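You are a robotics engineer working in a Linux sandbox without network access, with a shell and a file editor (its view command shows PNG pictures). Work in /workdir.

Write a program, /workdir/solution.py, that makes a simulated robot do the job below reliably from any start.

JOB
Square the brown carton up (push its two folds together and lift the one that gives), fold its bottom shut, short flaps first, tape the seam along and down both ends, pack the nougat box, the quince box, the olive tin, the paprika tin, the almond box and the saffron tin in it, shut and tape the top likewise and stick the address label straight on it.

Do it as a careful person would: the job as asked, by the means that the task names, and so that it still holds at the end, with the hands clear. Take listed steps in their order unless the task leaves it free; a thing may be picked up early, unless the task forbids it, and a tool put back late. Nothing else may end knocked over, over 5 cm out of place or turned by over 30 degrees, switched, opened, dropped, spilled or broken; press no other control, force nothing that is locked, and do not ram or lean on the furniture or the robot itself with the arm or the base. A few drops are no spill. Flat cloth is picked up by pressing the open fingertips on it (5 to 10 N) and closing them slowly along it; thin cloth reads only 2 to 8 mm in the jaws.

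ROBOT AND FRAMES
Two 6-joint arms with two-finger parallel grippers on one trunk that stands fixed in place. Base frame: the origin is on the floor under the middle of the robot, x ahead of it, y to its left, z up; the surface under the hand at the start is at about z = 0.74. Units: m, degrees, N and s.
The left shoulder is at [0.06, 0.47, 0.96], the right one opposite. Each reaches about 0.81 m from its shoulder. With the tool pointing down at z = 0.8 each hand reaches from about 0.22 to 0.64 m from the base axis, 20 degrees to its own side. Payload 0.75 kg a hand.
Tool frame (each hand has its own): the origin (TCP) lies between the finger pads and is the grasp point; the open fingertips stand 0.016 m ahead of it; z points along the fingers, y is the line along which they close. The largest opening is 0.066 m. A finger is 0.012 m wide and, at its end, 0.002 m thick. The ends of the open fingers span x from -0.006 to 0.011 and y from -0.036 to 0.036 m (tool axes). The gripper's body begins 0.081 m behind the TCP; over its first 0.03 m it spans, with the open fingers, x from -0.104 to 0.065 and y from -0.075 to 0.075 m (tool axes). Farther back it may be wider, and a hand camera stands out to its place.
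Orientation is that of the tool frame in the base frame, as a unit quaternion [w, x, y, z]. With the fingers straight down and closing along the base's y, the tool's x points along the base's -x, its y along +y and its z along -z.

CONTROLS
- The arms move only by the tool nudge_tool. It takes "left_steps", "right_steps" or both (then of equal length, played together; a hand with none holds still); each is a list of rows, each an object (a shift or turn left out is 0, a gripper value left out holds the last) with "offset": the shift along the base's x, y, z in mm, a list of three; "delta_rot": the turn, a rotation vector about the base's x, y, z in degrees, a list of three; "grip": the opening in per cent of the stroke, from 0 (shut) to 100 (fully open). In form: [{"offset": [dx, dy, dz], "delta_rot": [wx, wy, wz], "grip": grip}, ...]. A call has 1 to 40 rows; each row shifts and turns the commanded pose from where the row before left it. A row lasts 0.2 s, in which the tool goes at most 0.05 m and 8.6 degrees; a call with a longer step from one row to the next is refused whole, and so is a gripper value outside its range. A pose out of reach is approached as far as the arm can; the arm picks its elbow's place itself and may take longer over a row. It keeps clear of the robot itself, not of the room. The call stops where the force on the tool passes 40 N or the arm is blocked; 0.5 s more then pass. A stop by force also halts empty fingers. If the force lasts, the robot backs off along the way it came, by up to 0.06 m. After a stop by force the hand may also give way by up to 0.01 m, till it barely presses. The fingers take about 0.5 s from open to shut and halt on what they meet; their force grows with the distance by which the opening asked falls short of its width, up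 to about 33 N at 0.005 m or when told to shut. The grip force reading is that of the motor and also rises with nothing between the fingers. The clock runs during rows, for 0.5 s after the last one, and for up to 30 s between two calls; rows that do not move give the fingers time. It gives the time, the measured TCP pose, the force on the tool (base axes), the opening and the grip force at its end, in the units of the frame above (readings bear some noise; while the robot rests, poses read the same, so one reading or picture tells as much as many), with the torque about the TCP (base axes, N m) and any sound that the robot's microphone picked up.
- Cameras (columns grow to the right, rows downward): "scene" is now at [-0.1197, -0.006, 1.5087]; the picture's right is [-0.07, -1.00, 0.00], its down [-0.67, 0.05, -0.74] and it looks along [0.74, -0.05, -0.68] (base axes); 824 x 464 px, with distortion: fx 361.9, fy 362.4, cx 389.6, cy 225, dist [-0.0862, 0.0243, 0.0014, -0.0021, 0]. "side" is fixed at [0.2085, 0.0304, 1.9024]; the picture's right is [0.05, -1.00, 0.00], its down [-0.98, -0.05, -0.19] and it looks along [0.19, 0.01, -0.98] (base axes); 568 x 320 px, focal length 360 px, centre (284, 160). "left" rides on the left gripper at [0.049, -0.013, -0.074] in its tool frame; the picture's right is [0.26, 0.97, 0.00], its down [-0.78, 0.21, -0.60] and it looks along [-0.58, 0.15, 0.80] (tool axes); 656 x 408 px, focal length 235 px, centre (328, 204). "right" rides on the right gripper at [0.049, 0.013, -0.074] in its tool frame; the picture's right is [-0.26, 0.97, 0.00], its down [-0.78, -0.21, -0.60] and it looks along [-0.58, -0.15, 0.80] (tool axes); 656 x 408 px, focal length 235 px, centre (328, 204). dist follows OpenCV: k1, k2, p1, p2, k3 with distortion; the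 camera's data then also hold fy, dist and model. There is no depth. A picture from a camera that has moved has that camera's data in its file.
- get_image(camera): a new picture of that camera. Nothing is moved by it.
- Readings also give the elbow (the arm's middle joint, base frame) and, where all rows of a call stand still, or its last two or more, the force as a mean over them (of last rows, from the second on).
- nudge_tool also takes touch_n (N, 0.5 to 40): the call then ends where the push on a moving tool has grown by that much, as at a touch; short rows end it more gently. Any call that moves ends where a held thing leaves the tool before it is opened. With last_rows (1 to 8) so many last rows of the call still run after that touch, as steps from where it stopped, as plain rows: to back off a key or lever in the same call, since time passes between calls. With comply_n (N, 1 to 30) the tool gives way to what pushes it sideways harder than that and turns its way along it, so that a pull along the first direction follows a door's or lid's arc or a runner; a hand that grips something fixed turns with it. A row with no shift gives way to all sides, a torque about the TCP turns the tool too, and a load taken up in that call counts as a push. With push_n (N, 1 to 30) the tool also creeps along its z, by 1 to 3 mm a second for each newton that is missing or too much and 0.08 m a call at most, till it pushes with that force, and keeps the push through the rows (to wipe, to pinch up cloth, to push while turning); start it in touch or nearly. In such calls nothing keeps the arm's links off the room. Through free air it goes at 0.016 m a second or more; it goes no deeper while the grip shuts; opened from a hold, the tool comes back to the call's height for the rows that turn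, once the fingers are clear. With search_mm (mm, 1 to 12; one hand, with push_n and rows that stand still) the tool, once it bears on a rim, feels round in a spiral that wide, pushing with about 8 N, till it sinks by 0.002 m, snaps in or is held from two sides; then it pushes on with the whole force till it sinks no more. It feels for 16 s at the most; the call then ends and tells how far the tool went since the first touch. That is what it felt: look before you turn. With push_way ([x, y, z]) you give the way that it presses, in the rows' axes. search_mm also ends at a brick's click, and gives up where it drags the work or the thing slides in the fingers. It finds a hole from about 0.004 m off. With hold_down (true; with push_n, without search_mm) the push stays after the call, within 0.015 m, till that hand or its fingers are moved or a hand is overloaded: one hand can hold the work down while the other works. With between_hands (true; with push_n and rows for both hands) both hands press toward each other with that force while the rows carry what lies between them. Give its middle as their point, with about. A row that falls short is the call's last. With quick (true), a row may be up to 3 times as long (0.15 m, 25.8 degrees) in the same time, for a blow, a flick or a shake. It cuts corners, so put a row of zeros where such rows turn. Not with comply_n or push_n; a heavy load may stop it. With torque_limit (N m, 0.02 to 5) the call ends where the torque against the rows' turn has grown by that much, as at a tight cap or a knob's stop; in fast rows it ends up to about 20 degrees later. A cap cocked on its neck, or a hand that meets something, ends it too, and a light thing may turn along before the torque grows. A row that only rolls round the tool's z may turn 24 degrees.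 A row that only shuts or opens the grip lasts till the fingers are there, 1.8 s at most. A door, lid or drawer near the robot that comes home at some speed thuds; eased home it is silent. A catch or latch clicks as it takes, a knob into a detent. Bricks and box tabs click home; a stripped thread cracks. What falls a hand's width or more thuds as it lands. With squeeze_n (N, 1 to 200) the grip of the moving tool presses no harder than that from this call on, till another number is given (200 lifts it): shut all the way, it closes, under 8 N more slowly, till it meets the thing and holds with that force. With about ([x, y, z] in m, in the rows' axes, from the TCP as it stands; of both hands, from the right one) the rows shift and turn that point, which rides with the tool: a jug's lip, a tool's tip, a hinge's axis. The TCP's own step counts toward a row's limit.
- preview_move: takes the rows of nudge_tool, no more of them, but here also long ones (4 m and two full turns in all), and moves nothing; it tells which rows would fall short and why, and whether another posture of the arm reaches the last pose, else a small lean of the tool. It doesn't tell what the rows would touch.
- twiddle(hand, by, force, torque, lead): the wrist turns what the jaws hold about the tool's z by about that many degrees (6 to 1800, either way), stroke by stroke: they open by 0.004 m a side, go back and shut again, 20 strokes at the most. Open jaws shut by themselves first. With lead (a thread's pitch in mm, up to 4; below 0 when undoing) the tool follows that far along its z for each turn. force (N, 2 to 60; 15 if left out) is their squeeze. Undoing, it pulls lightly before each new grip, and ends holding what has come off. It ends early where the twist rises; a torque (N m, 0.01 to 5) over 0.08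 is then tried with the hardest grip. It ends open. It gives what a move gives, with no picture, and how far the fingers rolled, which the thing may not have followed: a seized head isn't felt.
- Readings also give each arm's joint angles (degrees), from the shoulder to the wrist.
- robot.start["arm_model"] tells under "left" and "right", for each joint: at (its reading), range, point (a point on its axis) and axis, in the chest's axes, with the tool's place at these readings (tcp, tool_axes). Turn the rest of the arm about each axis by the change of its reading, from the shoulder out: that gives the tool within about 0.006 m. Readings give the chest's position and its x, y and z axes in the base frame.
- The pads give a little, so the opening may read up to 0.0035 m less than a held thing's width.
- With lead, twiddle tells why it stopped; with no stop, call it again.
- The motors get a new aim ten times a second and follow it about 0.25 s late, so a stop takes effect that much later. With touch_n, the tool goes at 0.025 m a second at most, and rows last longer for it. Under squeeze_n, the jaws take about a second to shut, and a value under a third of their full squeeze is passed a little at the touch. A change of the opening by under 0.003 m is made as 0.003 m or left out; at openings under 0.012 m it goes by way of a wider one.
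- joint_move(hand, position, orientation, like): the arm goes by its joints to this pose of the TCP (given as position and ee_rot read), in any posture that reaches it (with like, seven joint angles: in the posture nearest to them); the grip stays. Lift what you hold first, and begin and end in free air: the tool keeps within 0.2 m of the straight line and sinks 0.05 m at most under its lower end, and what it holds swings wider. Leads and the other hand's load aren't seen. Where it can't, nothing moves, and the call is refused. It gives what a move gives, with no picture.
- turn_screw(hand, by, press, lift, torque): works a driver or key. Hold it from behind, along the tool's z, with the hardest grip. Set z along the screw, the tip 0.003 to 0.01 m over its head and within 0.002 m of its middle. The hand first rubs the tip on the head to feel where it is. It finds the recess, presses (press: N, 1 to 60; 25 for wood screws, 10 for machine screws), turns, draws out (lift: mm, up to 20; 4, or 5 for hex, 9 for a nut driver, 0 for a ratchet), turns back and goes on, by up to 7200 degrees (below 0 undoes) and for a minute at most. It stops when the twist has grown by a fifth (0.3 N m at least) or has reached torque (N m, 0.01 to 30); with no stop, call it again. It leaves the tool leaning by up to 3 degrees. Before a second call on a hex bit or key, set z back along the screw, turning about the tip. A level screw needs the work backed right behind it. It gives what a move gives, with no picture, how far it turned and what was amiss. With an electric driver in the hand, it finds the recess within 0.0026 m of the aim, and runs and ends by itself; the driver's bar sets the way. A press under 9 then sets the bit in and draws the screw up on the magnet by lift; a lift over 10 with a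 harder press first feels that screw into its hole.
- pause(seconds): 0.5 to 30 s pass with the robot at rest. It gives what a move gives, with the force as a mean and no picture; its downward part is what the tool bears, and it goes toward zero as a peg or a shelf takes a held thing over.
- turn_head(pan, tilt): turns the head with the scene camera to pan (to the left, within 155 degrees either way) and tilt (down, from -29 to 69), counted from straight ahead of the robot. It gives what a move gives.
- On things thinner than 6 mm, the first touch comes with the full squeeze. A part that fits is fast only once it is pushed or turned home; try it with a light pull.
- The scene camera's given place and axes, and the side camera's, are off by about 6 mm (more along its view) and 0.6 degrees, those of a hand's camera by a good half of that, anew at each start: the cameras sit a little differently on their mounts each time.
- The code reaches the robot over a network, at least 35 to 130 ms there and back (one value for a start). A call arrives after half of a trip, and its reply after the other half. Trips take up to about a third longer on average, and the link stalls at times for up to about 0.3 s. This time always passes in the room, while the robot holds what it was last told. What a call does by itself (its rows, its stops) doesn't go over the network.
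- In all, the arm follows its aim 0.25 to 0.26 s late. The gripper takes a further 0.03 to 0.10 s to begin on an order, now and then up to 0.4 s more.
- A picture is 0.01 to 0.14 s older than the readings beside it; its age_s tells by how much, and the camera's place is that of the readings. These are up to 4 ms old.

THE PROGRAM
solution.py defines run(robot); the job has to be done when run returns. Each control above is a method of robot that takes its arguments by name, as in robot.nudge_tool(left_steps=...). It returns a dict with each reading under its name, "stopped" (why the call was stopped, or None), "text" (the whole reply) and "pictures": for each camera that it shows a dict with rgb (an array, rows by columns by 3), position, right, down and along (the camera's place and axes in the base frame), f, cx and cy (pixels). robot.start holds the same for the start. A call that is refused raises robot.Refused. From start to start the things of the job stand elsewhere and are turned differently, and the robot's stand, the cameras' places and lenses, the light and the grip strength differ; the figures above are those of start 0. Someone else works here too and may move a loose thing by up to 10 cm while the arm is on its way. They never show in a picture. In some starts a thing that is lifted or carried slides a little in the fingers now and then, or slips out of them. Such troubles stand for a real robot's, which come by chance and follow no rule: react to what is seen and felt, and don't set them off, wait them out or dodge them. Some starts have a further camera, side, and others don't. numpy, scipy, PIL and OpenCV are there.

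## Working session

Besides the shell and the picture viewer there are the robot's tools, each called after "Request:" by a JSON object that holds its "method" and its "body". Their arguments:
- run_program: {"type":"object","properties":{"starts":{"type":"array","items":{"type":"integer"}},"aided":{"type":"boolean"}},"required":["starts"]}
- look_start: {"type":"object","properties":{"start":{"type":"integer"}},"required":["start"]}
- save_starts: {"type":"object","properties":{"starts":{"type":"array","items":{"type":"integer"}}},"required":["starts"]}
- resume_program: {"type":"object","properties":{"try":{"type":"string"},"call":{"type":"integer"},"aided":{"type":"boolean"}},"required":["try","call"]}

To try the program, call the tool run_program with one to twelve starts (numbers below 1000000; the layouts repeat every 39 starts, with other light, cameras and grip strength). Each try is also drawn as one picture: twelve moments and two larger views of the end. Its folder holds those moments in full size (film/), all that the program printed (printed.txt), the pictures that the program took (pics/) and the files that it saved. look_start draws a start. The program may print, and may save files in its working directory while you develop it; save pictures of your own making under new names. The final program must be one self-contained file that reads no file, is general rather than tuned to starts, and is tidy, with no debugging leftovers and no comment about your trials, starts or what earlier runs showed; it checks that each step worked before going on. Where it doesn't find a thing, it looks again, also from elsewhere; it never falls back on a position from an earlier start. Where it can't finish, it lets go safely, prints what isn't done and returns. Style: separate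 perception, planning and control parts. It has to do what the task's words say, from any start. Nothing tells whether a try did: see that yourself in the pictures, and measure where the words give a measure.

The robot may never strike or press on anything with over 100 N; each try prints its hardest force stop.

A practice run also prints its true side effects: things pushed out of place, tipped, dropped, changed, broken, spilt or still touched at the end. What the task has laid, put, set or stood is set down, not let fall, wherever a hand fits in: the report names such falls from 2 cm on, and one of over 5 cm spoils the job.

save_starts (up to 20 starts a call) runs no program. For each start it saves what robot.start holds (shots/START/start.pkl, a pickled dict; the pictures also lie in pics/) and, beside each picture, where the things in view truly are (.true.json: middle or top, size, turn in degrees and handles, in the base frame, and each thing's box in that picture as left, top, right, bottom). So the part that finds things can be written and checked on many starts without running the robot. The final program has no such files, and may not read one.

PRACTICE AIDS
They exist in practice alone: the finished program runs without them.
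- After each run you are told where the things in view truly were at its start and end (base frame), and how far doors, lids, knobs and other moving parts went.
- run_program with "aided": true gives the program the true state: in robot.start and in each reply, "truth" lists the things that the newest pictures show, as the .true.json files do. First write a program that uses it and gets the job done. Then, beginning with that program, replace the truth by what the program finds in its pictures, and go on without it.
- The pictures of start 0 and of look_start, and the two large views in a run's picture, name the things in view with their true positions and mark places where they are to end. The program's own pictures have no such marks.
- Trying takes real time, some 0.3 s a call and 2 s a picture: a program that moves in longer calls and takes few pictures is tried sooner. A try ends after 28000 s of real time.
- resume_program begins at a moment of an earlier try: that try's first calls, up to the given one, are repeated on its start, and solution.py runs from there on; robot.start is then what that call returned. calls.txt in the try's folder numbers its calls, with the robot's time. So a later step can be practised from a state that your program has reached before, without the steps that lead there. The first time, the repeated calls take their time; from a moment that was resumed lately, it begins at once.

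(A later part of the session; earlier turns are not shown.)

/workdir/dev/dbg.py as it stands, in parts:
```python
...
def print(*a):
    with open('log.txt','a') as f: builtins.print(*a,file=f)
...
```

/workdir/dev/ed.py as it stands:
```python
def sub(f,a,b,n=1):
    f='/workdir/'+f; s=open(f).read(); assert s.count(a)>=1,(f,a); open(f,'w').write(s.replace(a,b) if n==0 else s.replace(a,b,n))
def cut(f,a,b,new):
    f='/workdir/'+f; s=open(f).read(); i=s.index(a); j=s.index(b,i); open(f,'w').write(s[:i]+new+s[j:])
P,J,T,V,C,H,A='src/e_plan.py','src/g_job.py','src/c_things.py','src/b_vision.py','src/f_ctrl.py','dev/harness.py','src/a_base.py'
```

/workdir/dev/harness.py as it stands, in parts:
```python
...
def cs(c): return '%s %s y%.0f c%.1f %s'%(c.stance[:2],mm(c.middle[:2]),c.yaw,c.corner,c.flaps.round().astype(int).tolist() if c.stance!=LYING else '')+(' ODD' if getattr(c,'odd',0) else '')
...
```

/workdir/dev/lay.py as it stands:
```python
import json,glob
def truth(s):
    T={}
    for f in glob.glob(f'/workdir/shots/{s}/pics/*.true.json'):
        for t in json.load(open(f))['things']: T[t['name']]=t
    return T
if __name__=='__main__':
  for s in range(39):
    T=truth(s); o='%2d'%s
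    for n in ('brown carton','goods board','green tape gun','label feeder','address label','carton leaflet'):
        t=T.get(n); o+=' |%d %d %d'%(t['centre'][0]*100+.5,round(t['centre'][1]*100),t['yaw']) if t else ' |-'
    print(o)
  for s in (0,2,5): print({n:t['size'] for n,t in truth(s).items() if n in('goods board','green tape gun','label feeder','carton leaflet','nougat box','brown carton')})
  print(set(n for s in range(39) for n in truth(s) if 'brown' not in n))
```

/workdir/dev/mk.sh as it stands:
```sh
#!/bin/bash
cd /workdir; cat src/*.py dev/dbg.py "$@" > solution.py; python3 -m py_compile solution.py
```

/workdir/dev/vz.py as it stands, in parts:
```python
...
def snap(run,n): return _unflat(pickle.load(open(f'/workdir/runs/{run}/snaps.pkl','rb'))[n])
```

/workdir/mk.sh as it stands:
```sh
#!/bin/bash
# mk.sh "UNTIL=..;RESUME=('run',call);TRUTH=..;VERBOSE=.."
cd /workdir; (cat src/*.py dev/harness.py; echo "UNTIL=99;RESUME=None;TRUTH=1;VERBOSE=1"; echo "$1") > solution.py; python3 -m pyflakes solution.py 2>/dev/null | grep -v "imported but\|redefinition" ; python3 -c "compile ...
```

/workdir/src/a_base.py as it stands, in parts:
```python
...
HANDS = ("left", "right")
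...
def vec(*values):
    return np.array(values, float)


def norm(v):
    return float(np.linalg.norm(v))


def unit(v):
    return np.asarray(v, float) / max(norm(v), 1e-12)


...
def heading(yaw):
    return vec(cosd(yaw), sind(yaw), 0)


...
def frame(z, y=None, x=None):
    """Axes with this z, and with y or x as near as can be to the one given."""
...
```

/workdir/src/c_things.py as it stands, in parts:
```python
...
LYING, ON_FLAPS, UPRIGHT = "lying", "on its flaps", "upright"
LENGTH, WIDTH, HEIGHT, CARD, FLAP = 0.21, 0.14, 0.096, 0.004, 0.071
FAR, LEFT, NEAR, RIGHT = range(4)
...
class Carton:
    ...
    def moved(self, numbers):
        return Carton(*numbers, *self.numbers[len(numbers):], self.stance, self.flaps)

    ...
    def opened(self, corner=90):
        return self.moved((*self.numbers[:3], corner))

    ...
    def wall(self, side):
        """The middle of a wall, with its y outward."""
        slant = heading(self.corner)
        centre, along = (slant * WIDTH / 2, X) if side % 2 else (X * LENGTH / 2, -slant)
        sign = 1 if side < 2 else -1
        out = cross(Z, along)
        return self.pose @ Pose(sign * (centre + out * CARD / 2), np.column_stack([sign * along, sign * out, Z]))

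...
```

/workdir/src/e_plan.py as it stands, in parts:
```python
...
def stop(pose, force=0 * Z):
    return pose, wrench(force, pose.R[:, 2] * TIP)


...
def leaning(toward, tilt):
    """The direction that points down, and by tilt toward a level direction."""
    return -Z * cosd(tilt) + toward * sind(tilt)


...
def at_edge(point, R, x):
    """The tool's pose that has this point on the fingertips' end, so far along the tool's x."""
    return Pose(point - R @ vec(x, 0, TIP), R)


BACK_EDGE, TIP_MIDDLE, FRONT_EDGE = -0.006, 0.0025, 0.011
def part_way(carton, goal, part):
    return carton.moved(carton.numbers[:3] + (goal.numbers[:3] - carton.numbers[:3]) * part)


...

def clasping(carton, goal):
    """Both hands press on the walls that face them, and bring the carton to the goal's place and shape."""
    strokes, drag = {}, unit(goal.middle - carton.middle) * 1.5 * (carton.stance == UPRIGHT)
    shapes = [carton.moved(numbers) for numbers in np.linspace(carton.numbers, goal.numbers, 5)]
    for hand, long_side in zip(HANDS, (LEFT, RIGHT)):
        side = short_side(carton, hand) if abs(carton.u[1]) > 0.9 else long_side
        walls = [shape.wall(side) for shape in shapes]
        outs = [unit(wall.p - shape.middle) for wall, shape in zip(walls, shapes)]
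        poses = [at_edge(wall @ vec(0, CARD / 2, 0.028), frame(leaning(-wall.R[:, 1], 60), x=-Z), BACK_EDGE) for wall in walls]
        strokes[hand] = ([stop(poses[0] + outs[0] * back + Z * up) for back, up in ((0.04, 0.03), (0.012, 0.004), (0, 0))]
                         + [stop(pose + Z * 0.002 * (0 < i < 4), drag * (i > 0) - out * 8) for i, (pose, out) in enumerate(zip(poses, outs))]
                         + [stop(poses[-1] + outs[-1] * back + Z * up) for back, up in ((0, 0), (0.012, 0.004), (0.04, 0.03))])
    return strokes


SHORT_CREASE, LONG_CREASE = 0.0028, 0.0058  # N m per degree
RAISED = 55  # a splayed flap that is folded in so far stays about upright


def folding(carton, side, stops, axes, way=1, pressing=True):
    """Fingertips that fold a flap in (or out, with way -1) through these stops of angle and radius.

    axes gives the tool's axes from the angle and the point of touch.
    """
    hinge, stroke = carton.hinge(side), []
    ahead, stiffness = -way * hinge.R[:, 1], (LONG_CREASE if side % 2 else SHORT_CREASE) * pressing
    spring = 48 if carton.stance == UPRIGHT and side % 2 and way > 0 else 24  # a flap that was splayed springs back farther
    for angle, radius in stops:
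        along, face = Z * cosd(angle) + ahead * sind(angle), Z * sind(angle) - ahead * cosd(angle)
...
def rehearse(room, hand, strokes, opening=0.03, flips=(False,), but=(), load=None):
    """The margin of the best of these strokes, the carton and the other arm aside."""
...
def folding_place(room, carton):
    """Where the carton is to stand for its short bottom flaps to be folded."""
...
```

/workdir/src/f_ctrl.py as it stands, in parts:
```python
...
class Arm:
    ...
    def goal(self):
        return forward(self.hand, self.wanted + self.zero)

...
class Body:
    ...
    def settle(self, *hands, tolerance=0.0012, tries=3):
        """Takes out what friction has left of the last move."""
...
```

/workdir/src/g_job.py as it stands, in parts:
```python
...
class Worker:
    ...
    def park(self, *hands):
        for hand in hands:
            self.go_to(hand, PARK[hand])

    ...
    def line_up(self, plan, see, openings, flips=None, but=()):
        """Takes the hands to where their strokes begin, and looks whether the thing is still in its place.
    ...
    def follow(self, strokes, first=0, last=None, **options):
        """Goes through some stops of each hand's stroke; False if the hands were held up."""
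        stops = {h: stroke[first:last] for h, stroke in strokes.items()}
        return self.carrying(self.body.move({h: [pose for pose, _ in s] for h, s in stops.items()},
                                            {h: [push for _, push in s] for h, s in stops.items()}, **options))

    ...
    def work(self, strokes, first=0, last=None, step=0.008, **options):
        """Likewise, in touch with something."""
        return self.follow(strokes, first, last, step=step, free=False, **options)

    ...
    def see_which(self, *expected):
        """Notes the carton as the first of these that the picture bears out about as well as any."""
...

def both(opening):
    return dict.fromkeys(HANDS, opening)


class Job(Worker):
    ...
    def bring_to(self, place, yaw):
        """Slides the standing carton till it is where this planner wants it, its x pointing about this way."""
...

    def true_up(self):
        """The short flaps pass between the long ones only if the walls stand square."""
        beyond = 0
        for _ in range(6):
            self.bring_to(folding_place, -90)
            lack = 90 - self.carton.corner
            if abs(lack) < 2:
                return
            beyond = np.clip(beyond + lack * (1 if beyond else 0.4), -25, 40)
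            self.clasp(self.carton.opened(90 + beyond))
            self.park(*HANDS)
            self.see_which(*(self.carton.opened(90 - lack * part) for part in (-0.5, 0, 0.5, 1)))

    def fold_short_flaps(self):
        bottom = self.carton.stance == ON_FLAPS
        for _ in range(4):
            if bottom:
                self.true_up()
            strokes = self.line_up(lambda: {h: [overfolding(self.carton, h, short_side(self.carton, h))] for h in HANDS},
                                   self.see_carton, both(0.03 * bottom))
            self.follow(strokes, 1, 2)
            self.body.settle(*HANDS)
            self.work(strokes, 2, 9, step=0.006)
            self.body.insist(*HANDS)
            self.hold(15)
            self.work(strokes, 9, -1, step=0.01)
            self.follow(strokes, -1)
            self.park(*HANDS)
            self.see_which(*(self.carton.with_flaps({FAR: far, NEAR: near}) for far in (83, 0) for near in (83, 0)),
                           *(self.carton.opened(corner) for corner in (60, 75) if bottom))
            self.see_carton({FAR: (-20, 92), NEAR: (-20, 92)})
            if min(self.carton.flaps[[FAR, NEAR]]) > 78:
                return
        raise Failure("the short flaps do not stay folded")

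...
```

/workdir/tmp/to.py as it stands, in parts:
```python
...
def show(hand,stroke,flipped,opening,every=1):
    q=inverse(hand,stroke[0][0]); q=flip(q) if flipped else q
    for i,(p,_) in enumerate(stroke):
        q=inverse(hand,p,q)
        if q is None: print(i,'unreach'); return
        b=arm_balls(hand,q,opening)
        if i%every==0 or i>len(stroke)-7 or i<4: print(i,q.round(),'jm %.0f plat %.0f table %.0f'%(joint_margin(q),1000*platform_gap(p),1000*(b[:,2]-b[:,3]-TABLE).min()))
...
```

```bash
cd /workdir && sed -n '1,165p' src/e_plan.py; sed -n '/^def rehearse/,$p' src/e_plan.py; grep -n "JOINT_RANGE =" -A2 src/a_base.py; cat tmp/to.py | head -20
```

```text
# ======================================================================================
# Planning: room to move, postures and routes
# ======================================================================================

PARK = {h: inverse(h, Pose(SHOULDER[h] + vec(0.27, 0, 0.1), DOWN)) for h in HANDS}
OTHER = {"left": "right", "right": "left"}


def block(low, high):
    return Box(Pose((vec(*low) + high) / 2, np.eye(3)), (vec(*high) - low) / 2)


PLATFORM = block((-0.3, -0.7, 0), (0.168, 0.7, 0.824))
CLEARANCE = np.array([(0, 0.05, -0.081, 0.041), (0, -0.05, -0.081, 0.041), (-0.088, 0, -0.108, 0.038),
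                      (0, 0, -0.135, 0.05), (0, 0, -0.175, 0.05), (0, 0, -0.03, 0.06)])


def platform_gap(tool):
    """How much nearer the robot would let its hand come to the platform that the arms stand on."""
    return (PLATFORM.distance(tool @ CLEARANCE[:, :3]) - CLEARANCE[:, 3]).min()


class Room:
    """What the arms have to keep clear of: the parts of each thing."""

    def __init__(self):
        self.things = {"table": [block((-1, -2, 0), (2, 2, TABLE))], "platform": [PLATFORM],
                       "leaflet": [block((0.58, -0.25, 0), (0.9, 0.3, 0.95))]}

    def gaps(self, balls, but=()):
        """For each ball, how far it keeps from everything."""
        return np.min([part.distance(balls[:, :3]) for name, parts in self.things.items() if name not in but
                       for part in parts], axis=0) - balls[:, 3]


def between(balls, others):
    """For each ball, how far it keeps from the others."""
    apart = np.linalg.norm(balls[:, None, :3] - others[:, :3], axis=2) - others[:, 3]
    return apart.min(1) - balls[:, 3]


def raised(hand, q, height):
    """A posture like q with the hand that much higher, or as near to that as the arm comes."""
    higher = inverse(hand, forward(hand, q) + Z * height, q)
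    if joint_margin(higher) > 0 and np.abs(higher - q).max() < 40 and abs(higher[4]) > 14 and higher[4] * q[4] > 0:
        return higher
    return q - vec(0, np.degrees(height / 0.4), 0, 0, 0, 0)


def route(hand, start, end, gap_at):
    """Postures that lead from start to end; gap_at tells how much room a list of postures has."""
    wanted = min(0.025, gap_at([start]) - 0.002, gap_at([end]) - 0.002)
    home = np.r_[PARK[hand][:3], (start[3:] + end[3:]) / 2]
    home[4] = np.sign(end[4]) * max(abs(home[4]), 30)
    ways = [[raised(hand, start, a)] * (a > 0) + middle + [raised(hand, end, b)] * (b > 0) + [end]
            for middle in ([], [home])
            for a, b in ((0, 0), (0.04, 0), (0, 0.04), (0.04, 0.04), (0.1, 0), (0, 0.1), (0.1, 0.1), (0.2, 0.2))]
    best = (-1, None)
    for way in ways:
        gap = gap_at([q for a, b in zip([start] + way, way) for q in joint_path(hand, a, b)])
        if gap >= wanted:
            return way
        best = max(best, (gap, way), key=lambda item: item[0])
    if best[0] < min(wanted, 0) - 0.004:
        raise Failure(f"the {hand} arm finds no free way")
    return best[1]


def viewpoints(hand, mount, points, heights, offsets, gap_at, aside=0):
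    """Postures whose hand camera has most of the points in the part of its picture that the fingers leave free."""
    sight, target, found = frame(mount.R @ vec(0, -0.42, 1), x=X), np.mean(points, axis=0), []
    for height, offset, around, roll in itertools.product(heights, offsets, range(0, 360, 60), range(0, 360, 30)):
        eye = target + aside + heading(around + roll / 6) * offset + Z * height
        R = frame(target - eye, x=heading(roll)) @ sight.T
        q = inverse(hand, Pose(eye - R @ mount.p, R))
        if joint_margin(q) > 8 and q[4] > 20 and q[2] > 30 and abs(q[3]) < 100 and abs(q[5]) < 165 and gap_at([q]) > 0.035:
            x, y, z = ((points - eye) @ R @ mount.R).T
            found.append((((np.abs(x) < 1.25 * z) & (np.abs(y + 0.43 * z) < 0.38 * z)).sum(), q))
    return [q for count, q in found if count == max(count for count, _ in found)]


def shortest_tour(start, postures):
    tour, left = [start], list(postures)
    while left:
        tour.append(left.pop(int(np.argmin([np.abs(q - tour[-1]).max() for q in left]))))
    return tour[1:]


# A stroke is a list of stops of one tool: its pose, and the force and torque that it exerts there.

def wrench(force, lever=(0, 0, 0)):
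    """A force that the tool exerts at this offset from the TCP, with its torque."""
    return np.r_[force, cross(lever, force)]


def stop(pose, force=0 * Z):
    return pose, wrench(force, pose.R[:, 2] * TIP)


def rate(hand, stroke, gap_at, flipped=False):
    """The least margin along a stroke, in degrees and millimetres alike, and its first posture."""
    q = inverse(hand, stroke[0][0])
    postures = [flip(q) if flipped and q is not None else q]
    for pose, _ in stroke[1:]:
        postures.append(None if postures[-1] is None else inverse(hand, pose, postures[-1]))
    if postures[-1] is None:
        return -99.0, None
    joints = min(min(joint_margin(q), abs(q[4]) - 10, q[2] - 30) for q in postures)
    return min(joints, 1000 * gap_at(postures), *(1000 * platform_gap(pose) for pose, _ in stroke)), postures[0]


def best_stroke(hand, strokes, gap_at, near, flips=(False,), enough=12):
    """The margin, index and first posture of the best of these strokes; earlier ones are preferred."""
    rated = [(*rate(hand, stroke, gap_at, flipped), i) for i, stroke in enumerate(strokes) for flipped in flips]
    margin, q, i = max(rated, key=lambda r: -99 if r[1] is None else
                       min(r[0], enough) - 0.01 * np.abs(r[1] - near).max() - 3 * r[2] / len(strokes))
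    return margin, i, q


def leaning(toward, tilt):
    """The direction that points down, and by tilt toward a level direction."""
    return -Z * cosd(tilt) + toward * sind(tilt)


def within_reach(hand, point, z):
    """z, leant away from the shoulder till the wrist is well within reach."""
    away = unit((point - SHOULDER[hand]) * (1, 1, 0))
    for _ in range(60):
        if norm(point - z * (HAND_LENGTH + TIP) - SHOULDER[hand]) < 0.575:
            break
        z = unit(z + away * 0.02)
    return z


def at_edge(point, R, x):
    """The tool's pose that has this point on the fingertips' end, so far along the tool's x."""
    return Pose(point - R @ vec(x, 0, TIP), R)


BACK_EDGE, TIP_MIDDLE, FRONT_EDGE = -0.006, 0.0025, 0.011


def part_way(carton, goal, part):
    return carton.moved(carton.numbers[:3] + (goal.numbers[:3] - carton.numbers[:3]) * part)


# ======================================================================================
# Planning: the strokes that square the carton up, stand it, fold it and turn it over
# ======================================================================================

def dragging(carton, goal):
    """Both hands press on the flat carton and take it along; they let go after stop -3."""
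    strokes = {h: [] for h in HANDS}
    for hand, side in zip(HANDS, (1, -1)):
        R = frame(leaning(-Y * side, 8), y=Y)
        spots = [c.middle + heading(90 + c.yaw - (carton.yaw + goal.yaw) / 2) * side * 0.09
                 for c in (part_way(carton, goal, part) for part in np.linspace(0, 1, 5))]
        poses = [at_edge(spot + Z * 0.004, R, TIP_MIDDLE) for spot in spots]
        force = unit(spots[-1] - spots[0]) * 2 - Z * 6
        strokes[hand] = ([stop(poses[0] + Z * 0.06), stop(poses[0] + Z * 0.012), stop(poses[0]), stop(poses[0], -Z * 6)]
                         + [stop(pose, force) for pose in poses[1:]] + [stop(poses[-1] + Z * 0.003), stop(poses[-1] + Z * 0.06)])
    return strokes


def rehearse(room, hand, strokes, opening=0.03, flips=(False,), but=(), load=None):
    """The margin of the best of these strokes, the carton and the other arm aside."""
    def gap_at(postures):
        balls = [arm_balls(hand, q, opening, load)[:-12] for q in postures]
        return room.gaps(np.concatenate(balls), ("carton", *but)).min()

    best = -99.0
    for stroke, flipped in itertools.product(strokes, flips):
        best = max(best, rate(hand, stroke, gap_at, flipped)[0])
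        if best > 15:
            break
    return best


def carton_room(room, carton):
    """How many millimetres the carton keeps from the other things."""
    corners = np.array([part.corners() for part in carton.parts()])
    points = np.concatenate([corners, (corners + corners[:, ::-1][:, [3, 2, 1, 0, 7, 6, 5, 4]]) / 2]).reshape(-1, 3)
    return 1000 * room.gaps(np.c_[points, np.zeros(len(points))], ("carton", "table")).min()


def best_place(places, cost, margins, enough=12):
    """The place of least cost, where each of its margins that is not enough costs too."""
    best = (np.inf, None)
    for place in sorted(places, key=cost):
        total = cost(place)
        for margin in margins(place) if total < best[0] else ():
            total += max(enough - margin, 0) ** 2 / 12
            if total >= best[0]:
                break
        best = min(best, (total, place), key=lambda item: item[0])
    return best[1]


def squaring_place(room, carton):
    """Where the flat carton is to lie so that both folds can be pushed."""
    def cost(c):
        shift = norm(c.middle - carton.middle) + abs(c.yaw - carton.yaw) / 400
        return (2 * (shift > 0) + 20 * shift + 0.25 * max(abs(c.yaw + 90) - 12, 0)
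                + 100 * max(abs(c.middle[1]) - 0.05, 0) + 100 * max(abs(c.middle[0] - 0.4) - 0.025, 0))

    def margins(c):
        yield carton_room(room, c)
        pop, squeeze = popping(c), squeezing(c, [(a, 0, 0) for a in (45, 90, 135)])
        for hand in HANDS:
            yield rehearse(room, hand, [pop[hand][1:4] + squeeze[hand]], 0.066, but=("table",))
        yield 4 + rehearse(room, "right", [stroke[:3] for stroke in standing_up(c.opened(), c.opened())])
        if c is not carton:
            start = carton_room(room, carton)
            yield 12 + 2 * (min(carton_room(room, part_way(carton, c, part)) for part in (0.2, 0.4, 0.7)) - min(start, 4))

    grid = itertools.product(np.arange(0.36, 0.47, 0.02), np.arange(-0.14, 0.17, 0.02), range(-130, -49, 10))
    return best_place([carton] + [carton.moved(numbers) for numbers in grid], cost, margins)


def folding_place(room, carton):
    """Where the carton is to stand for its short bottom flaps to be folded."""
    def cost(c):
        return (60 * abs(c.middle[1]) + 100 * abs(c.middle[0] - 0.39) + 0.2 * abs(c.yaw + 90) + 10 * norm(c.middle - carton.middle)
                - 7 * (c is carton))

    def margins(c):
        yield carton_room(room, c) - 15
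        if carton.stance == LYING:
            yield rehearse(room, "right", [stroke[2::3] for stroke in standing_up(carton, c)])
        for hand in HANDS:
            yield rehearse(room, hand, [overfolding(c, hand, short_side(c, hand))[::4]])

    grid = itertools.product((0.37, 0.39, 0.41), np.arange(-0.1, 0.15, 0.02), (-105, -90))
    places = [Carton(*numbers, carton.corner, ON_FLAPS, carton.flaps) for numbers in grid]
    return best_place(places + [carton] * (carton.stance == ON_FLAPS), cost, margins)


GUN_LOAD = np.c_[GUN_GRIP.inverse() @ GUN_BALLS[:, :3], GUN_BALLS[:, 3]]


def taping_margins(room, c):
    yield carton_room(room, c) - 10
    yield rehearse(room, "left", [spanning(c)[::7] + pinning(c)[-1:]], 0.066)
    yield rehearse(room, "right", [taping(c, GUN_GRIP - X * GUN_SAG, *TAPING)], 0.018, but=("gun",), load=GUN_LOAD)
    for hand in HANDS:
        yield rehearse(room, hand, [stroke[::4] for stroke in closing(c, hand)], 0)
    if c.stance == UPRIGHT:
        yield rehearse(room, "right", [stroke[::2] for stroke in laying(c, 1)], 0.008, (True, False))


def turning_margins(room, c):
    for hand, stroke in turning_over(Carton(*c.numbers, ON_FLAPS), c).items():
        yield rehearse(room, hand, [stroke[1::4] + stroke[-4:-1]], 0.066 * (hand == "left"), (hand == "left",), ("table",)) + 5


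def packing_margins(room, c):
    splayed = c.with_flaps({LEFT: -73, RIGHT: -73})
    yield carton_room(room, splayed) - 10
    for hand in HANDS:
        yield rehearse(room, hand, [overfolding(c, hand, short_side(c, hand))[::4]], 0)
        yield rehearse(room, hand, [splaying(c, hand)[::5]])
        yield rehearse(room, hand, [stroke[::4] for stroke in closing(splayed, hand, RAISED)], 0)
    yield rehearse(room, "right", [clasping(c, c)["right"][:3]], 0.06) + 5
    for name in ("nougat box", "olive tin"):
        yield rehearse(room, "left", [stowing(name, np.array(GOODS[name][0]) / 2, c)[:4]], 0.05)


def stations(carton):
    grid = itertools.product(np.arange(0.355, 0.45, 0.015), np.arange(-0.135, 0.1, 0.015), (22, 28, 33, 39, 46))
    return [carton.moved(numbers) for numbers in grid]


def taping_station(room, carton):
    """Where the carton is to stand to be shut and taped."""
    def cost(c):
        return 0 if c is carton else 2.5 + 20 * norm(c.middle - carton.middle) + 0.02 * abs(c.yaw - carton.yaw)

    return best_place([carton] + stations(carton), cost, lambda c: taping_margins(room, c))


def packing_station(room, carton):
    """Where the carton is to be turned over and packed."""
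    def cost(c):
        return 60 * norm(c.middle[:2] - (0.38, -0.04)) + 0.15 * abs(c.yaw - 31)

    return best_place(stations(Carton(*carton.numbers, UPRIGHT)), cost,
                      lambda c: itertools.chain(turning_margins(room, c), packing_margins(room, c)))
129:JOINT_RANGE = np.array([[-175, 175], [-104, 70], [2, 178], [-175, 175], [-105, 126], [-175, 175]], float)
130-JOINT_SLACK = vec(0, 0, 0, 0, 0, 7)  # a roll that falls so far short does no harm
131-WRIST_TO_TOOL = np.array([[0, 0, 1], [0, 1, 0], [-1, 0, 0]], float)
from vz import *
def show(hand,stroke,flipped,opening,every=1):
    q=inverse(hand,stroke[0][0]); q=flip(q) if flipped else q
    for i,(p,_) in enumerate(stroke):
        q=inverse(hand,p,q)
        if q is None: print(i,'unreach'); return
        b=arm_balls(hand,q,opening)
        if i%every==0 or i>len(stroke)-7 or i<4: print(i,q.round(),'jm %.0f plat %.0f table %.0f'%(joint_margin(q),1000*platform_gap(p),1000*(b[:,2]-b[:,3]-TABLE).min()))
if __name__=='__main__':
  for r,n in (('090_start79',181),):
    s=snap(r,n); c=s['carton']; g=packing_station(s['room'],c); print(cs(c),cs(g))
    S=turning_over(c,g); show('left',S['left'],True,.066,3); show('right',S['right'],False,0,30)
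```

```bash
cd /workdir && export PYTHONPATH=dev:tmp:$PYTHONPATH OMP_NUM_THREADS=1 && python3 - <<'E'
from ed import *
cut(P,"def clasping","SHORT_CREASE, LONG",'''def clasping(carton, goal):
    """Both hands press on the long walls and slide the carton to the goal."""
    strokes, full = {}, carton.stance == UPRIGHT
    drag = unit(goal.middle - carton.middle) * 1.5 * full
    for hand, side in zip(HANDS, (LEFT, RIGHT)):
        walls = [part_way(carton, goal, part).wall(side) for part in np.linspace(0, 1, 5)]
        outs = [wall.R[:, 1] for wall in walls]
        poses = [at_edge(wall @ vec(0, CARD / 2, 0.028), frame(leaning(-wall.R[:, 1], 60), x=-Z), BACK_EDGE) for wall in walls]
        strokes[hand] = ([stop(poses[0] + outs[0] * back + Z * up) for back, up in ((0.04, 0.03), (0.012, 0.004), (0, 0))]
                         + [stop(pose + Z * 0.002 * (0 < i < 4), drag * (i > 0) - out * (8 if full else 4))
                            for i, (pose, out) in enumerate(zip(poses, outs))]
                         + [stop(poses[-1] + outs[-1] * back + Z * up) for back, up in ((0, 0), (0.012, 0.004), (0.04, 0.03))])
    return strokes


def truing(carton, hand, beyond):
    """Ways to take a sharp corner of the standing carton between the fingers, push it so far beyond square and let it back."""
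    sharp = 1 if carton.corner < 90 else -1
    out = unit(carton.pose.R @ (X * LENGTH + heading(carton.corner) * WIDTH * sharp))
    out = out * np.sign(out[1]) * (1 if hand == "left" else -1)
    near, far = (norm(X * LENGTH + heading(angle) * WIDTH) / 2 + 0.005 - 0.023 / np.tan(np.radians(angle / 2))
                 for angle in (90 - abs(90 - carton.corner), 90 + beyond))
    return [[stop(at_edge(carton.middle + out * reach + Z * up, frame(leaning(-out, tilt), x=-Z), BACK_EDGE))
             for reach, up in ((near + 0.045, 0.04), (near + 0.015, 0.022), (far, 0.02), (near + 0.005, 0.02), (near + 0.045, 0.04))]
            for tilt in (70, 60, 52)]


''')
cut(J,"    def true_up","    def fold_short_flaps",'''    def true_up(self):
        """The short flaps pass between the long ones only if the walls stand square."""
        beyond = 0
        for _ in range(4):
            self.bring_to(folding_place, -90)
            if -3 < 90 - self.carton.corner < 2:
                return
            beyond = beyond + 14 if self.carton.corner < 90 else 0
            strokes = self.line_up(lambda: {h: truing(self.carton, h, beyond) for h in HANDS}, self.see_carton, both(0.046))
            self.follow(strokes, 1, 2)
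            self.body.settle(*HANDS)
            self.work(strokes, 2, 4, step=0.005)
            self.follow(strokes, 4)
            self.park(*HANDS)
            self.see_which(*(self.carton.opened(corner) for corner in (90, 82, self.carton.corner)))

''')
E
cat > tmp/u1.py <<'E'
from vz import *
from to import show
for r,n in (('091_start88',89),('091_start78',92)):
    s=snap(r,n); c=s['carton']; g=folding_place(s['room'],c)
    for g in (g,g.moved((.41,-.04,-105,65)),g.moved((.37,.04,-90,97))):
        print(cs(g),[[round(rehearse(s['room'],h,[k],.046,(f,))) for k in truing(g,h,14) for f in (0,1)] for h in HANDS])
g=folding_place(s['room'],c)
for h in HANDS: show(h,truing(g,h,14)[0],False,.046)
E
python3 tmp/u1.py
```

```text
on [390, 0] y-90 c82.6 [2, 1, 0, 0] [[5, 28, 9, 19, 4, 4], [18, 12, 22, 16, 25, 19]]
on [410, -40] y-105 c65.0 [2, 1, 0, 0] [[32, 39, 27, 27, 21, 21], [34, 29, 39, 35, 41, 39]]
on [370, 40] y-90 c97.0 [2, 1, 0, 0] [[23, 11, 28, 16, 31, 20], [-5, 32, -4, 16, -4, 2]]
on [391, 4] y-92 c86.9 [1, 1, 2, -1] [[7, 28, 12, 19, 5, 5], [18, 13, 22, 17, 25, 20]]
on [410, -40] y-105 c65.0 [1, 1, 2, -1] [[32, 39, 27, 27, 21, 21], [34, 29, 39, 35, 41, 39]]
on [370, 40] y-90 c97.0 [1, 1, 2, -1] [[23, 11, 28, 16, 31, 20], [-5, 32, -4, 16, -4, 2]]
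0 [  47.    9.  150.  165.   49. -174.] jm 8 plat 74 table 125
1 [  48.   16.  144.  167.   50. -175.] jm 7 plat 68 table 107
2 [  49.   19.  138.  167.   48. -175.] jm 7 plat 75 table 105
3 [  49.   18.  142.  167.   50. -175.] jm 7 plat 70 table 105
4 [  47.    9.  150.  165.   49. -174.] jm 8 plat 74 table 125
0 [  18.   51.   65.   66.   92. -119.] jm 19 plat 276 table 125
1 [  21.   52.   67.   68.   88. -121.] jm 18 plat 257 table 107
2 [  24.   52.   69.   69.   86. -121.] jm 18 plat 243 table 105
3 [  22.   52.   68.   68.   87. -121.] jm 18 plat 252 table 105
4 [  18.   51.   65.   66.   92. -119.] jm 19 plat 276 table 125
```

```bash
cd /workdir && export PYTHONPATH=dev:tmp:$PYTHONPATH OMP_NUM_THREADS=1 && python3 - <<'E'
from ed import *
sub(J,"self.see_carton, both(0.046))","self.see_carton, both(0.046),\n                                   both((False, True)))")
sub(J,"def both(opening):\n    return dict.fromkeys(HANDS, opening)","def both(value):\n    return dict.fromkeys(HANDS, value)")
E
./mk.sh "UNTIL=4;RESUME=[('091_start78',92),('091_start88',89)];TRUTH=0;VERBOSE=1"
```

```text
(no output)
```

Request:
{"method": "resume_program", "body": {"try": "091_start88", "call": 89, "aided": true}}

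```text
start 88: the program ran to its end; ended at 387 s after 85 calls; force stops 0; side effects: parcel back bottom is still touched; parcel front bottom is still touched; picture: runs/095_start88/film.png
truly, at the start (base frame, m): brown carton middle [0.476, 0.007, 0.742], turned -95.0 degrees; nougat box middle [0.507, 0.21, 0.762], turned -171.0 degrees; brown carton inside top [0.434, 0.011, 0.813], turned -95.0 degrees; quince box middle [0.546, 0.298, 0.767], turned -171.0 degrees; olive tin middle [0.443, 0.281, 0.765], turned -171.0 degrees; paprika tin middle [0.542, 0.378, 0.77], turned -171.0 degrees; almond box middle [0.43, 0.36, 0.768], turned -171.0 degrees; saffron tin middle [0.476, 0.432, 0.762], turned -171.0 degrees; address label middle [0.488, -0.485, 0.815], turned -115.0 degrees; goods board middle [0.491, 0.309, 0.745], turned -171.0 degrees; brown carton front bottom flap middle [0.392, 0.014, 0.742], turned to 0.0 degrees (shut 90.0, open 0.0); brown carton back bottom flap middle [0.38, -0.125, 0.751], turned to 0.0 degrees (shut 90.0, open 0.0); brown carton left bottom flap middle [0.399, 0.049, 0.748], turned to 0.0 degrees (shut 90.0, open 0.0); brown carton back wall middle [0.463, -0.132, 0.751], turned to 178.0 degrees (shut 90.0, open 0.0); brown carton left wall middle [0.479, 0.042, 0.748], turned to 2.0 degrees (shut 90.0, open 0.0); brown carton left top flap middle [0.559, 0.035, 0.748], turned to 0.0 degrees (shut 90.0, open 0.0)
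truly, at the end (base frame, m): brown carton middle [0.314, -0.006, 0.859], turned -148.0 degrees; nougat box middle [0.507, 0.21, 0.762], turned -171.0 degrees; brown carton inside top [0.352, -0.067, 0.901], turned -148.0 degrees; quince box middle [0.546, 0.298, 0.767], turned -171.0 degrees; olive tin middle [0.443, 0.281, 0.765], turned -171.0 degrees; paprika tin middle [0.542, 0.378, 0.77], turned -171.0 degrees; almond box middle [0.43, 0.36, 0.768], turned -171.0 degrees; saffron tin middle [0.476, 0.432, 0.762], turned -171.0 degrees; address label middle [0.488, -0.485, 0.815], turned -115.0 degrees; brown carton right bottom flap middle [0.291, -0.106, 0.903], turned to 90.2 degrees (shut 90.0, open 0.0); brown carton right wall middle [0.261, -0.125, 0.859], turned to 88.5 degrees (shut 90.0, open 0.0); brown carton back bottom flap middle [0.369, -0.099, 0.907], turned to 90.4 degrees (shut 90.0, open 0.0); brown carton front bottom flap middle [0.333, -0.036, 0.907], turned to 90.4 degrees (shut 90.0, open 0.0); brown carton back wall middle [0.388, -0.13, 0.859], turned to 91.5 degrees (shut 90.0, open 0.0); brown carton left bottom flap middle [0.411, -0.029, 0.903], turned to 90.2 degrees (shut 90.0, open 0.0); brown carton right top flap middle [0.26, -0.125, 0.779], turned to -1.2 degrees (shut 90.0, open 0.0)
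truly, parts that move: brown carton front bottom flap turns from 90 (shut) to 0 (open) degrees: 0 at the start, -1.5 to 90.4 on the way, 90.4 at the end; brown carton back bottom flap turns from 90 (shut) to 0 (open) degrees: 0 at the start, 0 to 90.4 on the way, 90.4 at the end; brown carton left bottom flap turns from 90 (shut) to 0 (open) degrees: 0 at the start, 0 to 140.6 on the way, 90.2 at the end; brown carton back wall turns from 90 (shut) to 0 (open) degrees: 178 at the start, 81.2 to 178 on the way, 91.5 at the end; brown carton left wall turns from 90 (shut) to 0 (open) degrees: 2 at the start, 2 to 98.8 on the way, 88.5 at the end; brown carton left top flap turns from 90 (shut) to 0 (open) degrees: 0 at the start, 0 to 1.4 on the way, 1.4 at the end; brown carton right bottom flap turns from 90 (shut) to 0 (open) degrees: -0 at the start, -0 to 140.7 on the way, 90.2 at the end; brown carton right wall turns from 90 (shut) to 0 (open) degrees: 81.1 at the start, 81.1 to 98.8 on the way, 88.5 at the end
```

```bash
cd /workdir && cat runs/095*/log.txt | cut -c1-220
```

```text
== folding the bottom shut call 89 t210
  line_up 91 on [441, -65] y-73 c81.1 [0, 1, 0, 0] d [1, -1] -0.3 0.1
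  bring_to 99 on [388, -4] y-91 c81.1 [0, 1, 0, 0] d [-1, -2] 0.6 -0.6
  line_up 104 on [388, -4] y-91 c81.1 [0, 1, 0, -1] d [0, -2] 0.8 -1.1
  which 115 on [390, -3] y-91 c98.8 [0, 3, 0, -1] d [0, -2] 0.7 -1.2
  line_up 120 on [390, -3] y-91 c98.8 [0, 1, 0, -1] d [1, -1] 0.3 0.2
  which 131 on [391, -3] y-91 c89.3 [0, 4, 0, -2] d [1, -1] 0.3 -0.5
  line_up 134 on [391, -3] y-91 c89.3 [0, 1, 0, -1] d [1, -2] 0.2 -0.5
  which 146 on [389, -1] y-91 c88.8 [85, 4, 85, -2] d [1, -1] 0.4 -0.0
  fold_short_flaps 147 on [389, -1] y-91 c88.8 [85, 3, 85, -3] d [1, -1] 0.1 0.2
  line_up 149 on [389, -1] y89 c88.8 [85, -1, 85, 0] d [1, -1] 0.1 0.2
  bring_to 157 on [354, -63] y32 c88.7 [88, -4, 85, 0] d [-1, -2] 0.1 0.8
  line_up 160 on [354, -63] y32 c88.7 [85, -1, 85, 0] d [-2, -1] 0.0 0.9
  shut_long_flaps 174 on [351, -62] y32 c88.5 [90, 90, 90, 90] d [-2, -2] 0.3 0.2
== end call 174 t386
cpu 7
```

```bash
cd /workdir && export PYTHONPATH=dev:tmp:$PYTHONPATH OMP_NUM_THREADS=1 && python3 - <<'E'
from ed import *
sub(J,'''        beyond = 0
        for _ in range(4):
            self.bring_to(folding_place, -90)
            if -3 < 90 - self.carton.corner < 2:
                return
            beyond = beyond + 14 if self.carton.corner < 90 else 0
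''','''        beyond, lack = 4, 0
        for _ in range(5):
            self.bring_to(folding_place, -90)
            before, lack = lack, 90 - self.carton.corner
            if abs(lack) < 2:
                return
            if before:
                beyond = min(beyond + abs(lack), 40) if lack * before > 0 else 0
''')
E
./mk.sh "UNTIL=10;RESUME=None;TRUTH=0;VERBOSE=0"; cat dev/lg.sh
```

```text
#!/bin/bash
# compact logs: lg.sh 086
for d in /workdir/runs/$1*; do echo "## $(basename $d)"; grep -v "^ *$\|^Traceback\|^    [a-z(]\|^cpu" $d/log.txt | sed 's/File "solution.py", line [0-9]*, //; s/<run_path>.//; s/^== \([a-z]*\) .* call/=\1/; s/stopped in row//; s/the commanded pose.*measured one//' | awk '/^=/{printf "%s%s ", (p?"":""), $0; p=1; next} {if(p)print ""; p=0; print}END{print ""}' | cut -c1-${2:-170}; done
```

Request:
{"method": "run_program", "body": {"starts": [90,91,92,93,94,95,96,97,98,99,100,101], "aided": true}}

```text
start 90: the program ran to its end; ended at 683 s after 356 calls; force stops 0; side effects: none; picture: runs/096_start90/film.png
truly, at the start (base frame, m): brown carton middle [0.462, 0.034, 0.742], turned -123.0 degrees; nougat box middle [0.47, 0.331, 0.762], turned 88.0 degrees; brown carton inside top [0.427, 0.057, 0.813], turned -123.0 degrees; quince box middle [0.548, 0.276, 0.767], turned 88.0 degrees; olive tin middle [0.552, 0.38, 0.765], turned 88.0 degrees; paprika tin middle [0.628, 0.262, 0.77], turned 88.0 degrees; almond box middle [0.632, 0.376, 0.768], turned 88.0 degrees; saffron tin middle [0.694, 0.317, 0.762], turned 88.0 degrees; address label middle [0.45, -0.517, 0.815], turned -68.0 degrees; brown carton back bottom flap middle [0.315, -0.037, 0.751], turned to 0.0 degrees (shut 90.0,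 open 0.0); brown carton back wall middle [0.386, -0.083, 0.751], turned to 178.0 degrees (shut 90.0, open 0.0); goods board middle [0.57, 0.327, 0.745], turned 88.0 degrees; brown carton back top flap middle [0.456, -0.129, 0.751], turned to 0.0 degrees (shut 90.0, open 0.0); brown carton front bottom flap middle [0.392, 0.08, 0.742], turned to 0.0 degrees (shut 90.0, open 0.0); brown carton left bottom flap middle [0.414, 0.107, 0.748], turned to 0.0 degrees (shut 90.0, open 0.0); brown carton left wall middle [0.481, 0.064, 0.748], turned to 2.0 degrees (shut 90.0, open 0.0)
truly, at the end (base frame, m): brown carton middle [0.338, 0.035, 0.79], turned 26.0 degrees; nougat box middle [0.423, -0.008, 0.759], turned 116.0 degrees; brown carton inside top [0.37, -0.03, 0.748], turned 26.0 degrees; quince box middle [0.388, -0.054, 0.761], turned 115.0 degrees; olive tin middle [0.31, -0.033, 0.762], turned 120.0 degrees; paprika tin middle [0.354, 0.004, 0.764], turned 114.0 degrees; almond box middle [0.38, -0.053, 0.796], turned 117.0 degrees; saffron tin middle [0.694, 0.317, 0.762], turned 88.0 degrees; address label middle [0.45, -0.517, 0.815], turned -68.0 degrees; label feeder middle [0.485, -0.503, 0.777], turned -68.0 degrees; green tape gun middle [0.454, -0.313, 0.769], turned 6.0 degrees; brown carton back top flap middle [0.418, -0.124, 0.849], turned to -72.2 degrees (shut 90.0, open 0.0); goods board middle [0.57, 0.327, 0.745], turned 88.0 degrees; brown carton left top flap middle [0.274, -0.078, 0.87], turned to -1.4 degrees (shut 90.0, open 0.0)
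truly, parts that move: brown carton back bottom flap turns from 90 (shut) to 0 (open) degrees: 0 at the start, -10.2 to 90.4 on the way, 90.2 at the end; brown carton back wall turns from 90 (shut) to 0 (open) degrees: 178 at the start, 45 to 178 on the way, 90.4 at the end; brown carton back top flap turns from 90 (shut) to 0 (open) degrees: 0 at the start, -125.6 to 0.5 on the way, -72.2 at the end; brown carton front bottom flap turns from 90 (shut) to 0 (open) degrees: 0 at the start, -1.8 to 90.4 on the way, 90.2 at the end; brown carton left bottom flap turns from 90 (shut) to 0 (open) degrees: 0 at the start, 0 to 138.1 on the way, 89.9 at the end; brown carton left wall turns from 90 (shut) to 0 (open) degrees: 2 at the start, 2 to 135 on the way, 89.6 at the end; brown carton front top flap turns from 90 (shut) to 0 (open) degrees: 0 at the start, -122.1 to 1.6 on the way, -71.2 at the end; brown carton left top flap turns from 90 (shut) to 0 (open) degrees: 0 at the start, -1.4 to 0 on the way, -1.4 at the end

start 91: the program ran to its end; ended at 717 s after 376 calls; force stops 0; side effects: none; picture: runs/096_start91/film.png
truly, at the start (base frame, m): brown carton middle [0.432, -0.013, 0.742], turned -77.0 degrees; nougat box middle [0.423, 0.295, 0.762], turned 88.0 degrees; brown carton inside top [0.391, -0.023, 0.813], turned -77.0 degrees; quince box middle [0.501, 0.24, 0.767], turned 88.0 degrees; olive tin middle [0.504, 0.344, 0.765], turned 88.0 degrees; paprika tin middle [0.581, 0.228, 0.77], turned 88.0 degrees; almond box middle [0.584, 0.342, 0.768], turned 88.0 degrees; saffron tin middle [0.647, 0.283, 0.762], turned 88.0 degrees; address label middle [0.498, -0.527, 0.815], turned -108.0 degrees; brown carton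 back bottom flap middle [0.383, -0.169, 0.751], turned to 0.0 degrees (shut 90.0, open 0.0); brown carton front bottom flap middle [0.35, -0.033, 0.742], turned to 0.0 degrees (shut 90.0, open 0.0); brown carton left bottom flap middle [0.346, 0.002, 0.748], turned to 0.0 degrees (shut 90.0, open 0.0); brown carton back wall middle [0.464, -0.15, 0.751], turned to 178.0 degrees (shut 90.0, open 0.0); brown carton left wall middle [0.424, 0.021, 0.748], turned to 2.0 degrees (shut 90.0, open 0.0); brown carton back top flap middle [0.546, -0.13, 0.751], turned to 0.0 degrees (shut 90.0, open 0.0); brown carton front top flap middle [0.513, 0.006, 0.742], turned to 0.0 degrees (shut 90.0, open 0.0)
truly, at the end (base frame, m): brown carton middle [0.328, 0.037, 0.79], turned 28.0 degrees; nougat box middle [0.415, -0.003, 0.759], turned 117.0 degrees; brown carton inside top [0.361, -0.027, 0.748], turned 28.0 degrees; quince box middle [0.376, -0.051, 0.761], turned 118.0 degrees; olive tin middle [0.303, -0.033, 0.762], turned 122.0 degrees; paprika tin middle [0.345, 0.008, 0.764], turned 116.0 degrees; almond box middle [0.591, 0.35, 0.768], turned 85.0 degrees; saffron tin middle [0.647, 0.283, 0.762], turned 88.0 degrees; address label middle [0.498, -0.527, 0.815], turned -108.0 degrees; label feeder middle [0.534, -0.538, 0.777], turned -108.0 degrees; green tape gun middle [0.513, -0.375, 0.769], turned -6.0 degrees; goods board middle [0.523, 0.292, 0.745], turned 88.0 degrees; brown carton back top flap middle [0.414, -0.119, 0.849], turned to -72.3 degrees (shut 90.0, open 0.0); brown carton left top flap middle [0.269, -0.076, 0.87], turned to 1.0 degrees (shut 90.0, open 0.0)
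truly, parts that move: brown carton back bottom flap turns from 90 (shut) to 0 (open) degrees: 0 at the start, -9.9 to 90.4 on the way, 90.2 at the end; brown carton front bottom flap turns from 90 (shut) to 0 (open) degrees: 0 at the start, -2.3 to 90.4 on the way, 90.2 at the end; brown carton left bottom flap turns from 90 (shut) to 0 (open) degrees: 0 at the start, 0 to 142 on the way, 89.9 at the end; brown carton back wall turns from 90 (shut) to 0 (open) degrees: 178 at the start, 45 to 178 on the way, 91.4 at the end; brown carton left wall turns from 90 (shut) to 0 (open) degrees: 2 at the start, 2 to 135 on the way, 88.6 at the end; brown carton back top flap turns from 90 (shut) to 0 (open) degrees: 0 at the start, -123.9 to 0.2 on the way, -72.3 at the end; brown carton front top flap turns from 90 (shut) to 0 (open) degrees: 0 at the start, -125.3 to 2.5 on the way, -73.2 at the end; brown carton left top flap turns from 90 (shut) to 0 (open) degrees: 0 at the start, 0 to 1 on the way, 1 at the end

start 92: the program ran to its end; ended at 1416 s after 714 calls; force stops 0; side effects: none; picture: runs/096_start92/film.png
truly, at the start (base frame, m): nougat box middle [0.54, 0.489, 0.762], turned -28.0 degrees; brown carton inside top [0.418, 0.073, 0.813], turned -98.0 degrees; quince box middle [0.456, 0.443, 0.767], turned -28.0 degrees; olive tin middle [0.547, 0.394, 0.765], turned -28.0 degrees; paprika tin middle [0.409, 0.378, 0.77], turned -28.0 degrees; almond box middle [0.509, 0.323, 0.768], turned -28.0 degrees; saffron tin middle [0.429, 0.294, 0.762], turned -28.0 degrees; address label middle [0.517, -0.44, 0.815], turned -121.0 degrees; brown carton back bottom flap middle [0.358, -0.06, 0.751], turned to 0.0 degrees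 (shut 90.0, open 0.0); brown carton back wall middle [0.441, -0.072, 0.751], turned to 178.0 degrees (shut 90.0, open 0.0); brown carton front bottom flap middle [0.377, 0.078, 0.742], turned to 0.0 degrees (shut 90.0, open 0.0); brown carton left bottom flap middle [0.385, 0.112, 0.748], turned to 0.0 degrees (shut 90.0, open 0.0); brown carton left wall middle [0.465, 0.102, 0.748], turned to 2.0 degrees (shut 90.0, open 0.0); brown carton back top flap middle [0.524, -0.083, 0.751], turned to 0.0 degrees (shut 90.0, open 0.0); brown carton front top flap middle [0.543, 0.056, 0.742], turned to 0.0 degrees (shut 90.0, open 0.0); brown carton left top flap middle [0.544, 0.091, 0.748], turned to 0.0 degrees (shut 90.0, open 0.0)
truly, at the end (base frame, m): brown carton middle [0.345, 0.018, 0.79], turned 31.0 degrees; nougat box middle [0.433, -0.017, 0.759], turned -62.0 degrees; quince box middle [0.394, -0.066, 0.76], turned -61.0 degrees; olive tin middle [0.321, -0.054, 0.762], turned -63.0 degrees; paprika tin middle [0.366, -0.012, 0.763], turned -59.0 degrees; almond box middle [0.393, -0.067, 0.795], turned -60.0 degrees; saffron tin middle [0.369, -0.01, 0.795], turned -60.0 degrees; address label middle [0.517, -0.44, 0.815], turned -121.0 degrees; label feeder middle [0.55, -0.46, 0.777], turned -121.0 degrees; goods board middle [0.492, 0.401, 0.745], turned -28.0 degrees; green tape gun middle [0.551, -0.251, 0.769], turned 16.0 degrees; brown carton left top flap middle [0.321, -0.079, 0.834], turned to 90.0 degrees (shut 90.0, open 0.0)
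truly, parts that move: brown carton back bottom flap turns from 90 (shut) to 0 (open) degrees: 0 at the start, -10.4 to 90.3 on the way, 90 at the end; brown carton back wall turns from 90 (shut) to 0 (open) degrees: 178 at the start, 45 to 178 on the way, 90.7 at the end; brown carton front bottom flap turns from 90 (shut) to 0 (open) degrees: 0 at the start, -2 to 90.4 on the way, 90 at the end; brown carton left bottom flap turns from 90 (shut) to 0 (open) degrees: 0 at the start, -0.1 to 140.4 on the way, 89.7 at the end; brown carton left wall turns from 90 (shut) to 0 (open) degrees: 2 at the start, 2 to 135 on the way, 89.3 at the end; brown carton back top flap turns from 90 (shut) to 0 (open) degrees: 0 at the start, -125.4 to 90.4 on the way, 90.3 at the end; brown carton front top flap turns from 90 (shut) to 0 (open) degrees: 0 at the start, -121.3 to 90.5 on the way, 90.3 at the end; brown carton left top flap turns from 90 (shut) to 0 (open) degrees: 0 at the start, -0.1 to 139 on the way, 90 at the end

start 93: the program ran to its end; ended at 349 s after 153 calls; force stops 0; side effects: none; picture: runs/096_start93/film.png
truly, at the start (base frame, m): brown carton middle [0.383, 0.17, 0.742], turned -70.0 degrees; nougat box middle [0.626, 0.499, 0.762], turned -95.0 degrees; brown carton inside top [0.343, 0.156, 0.813], turned -70.0 degrees; quince box middle [0.552, 0.559, 0.767], turned -95.0 degrees; olive tin middle [0.542, 0.455, 0.765], turned -95.0 degrees; paprika tin middle [0.473, 0.576, 0.77], turned -95.0 degrees; almond box middle [0.462, 0.463, 0.768], turned -95.0 degrees; saffron tin middle [0.404, 0.525, 0.762], turned -95.0 degrees; address label middle [0.452, -0.326, 0.815], turned -112.0 degrees; brown carton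 back bottom flap middle [0.351, 0.01, 0.751], turned to 0.0 degrees (shut 90.0, open 0.0); brown carton front bottom flap middle [0.304, 0.142, 0.742], turned to 0.0 degrees (shut 90.0, open 0.0); brown carton left bottom flap middle [0.295, 0.176, 0.748], turned to 0.0 degrees (shut 90.0, open 0.0); brown carton back wall middle [0.43, 0.038, 0.751], turned to 178.0 degrees (shut 90.0, open 0.0); brown carton left wall middle [0.371, 0.203, 0.748], turned to 2.0 degrees (shut 90.0, open 0.0); brown carton back top flap middle [0.509, 0.066, 0.751], turned to 0.0 degrees (shut 90.0, open 0.0); green tape gun middle [0.423, -0.159, 0.769], turned 2.0 degrees
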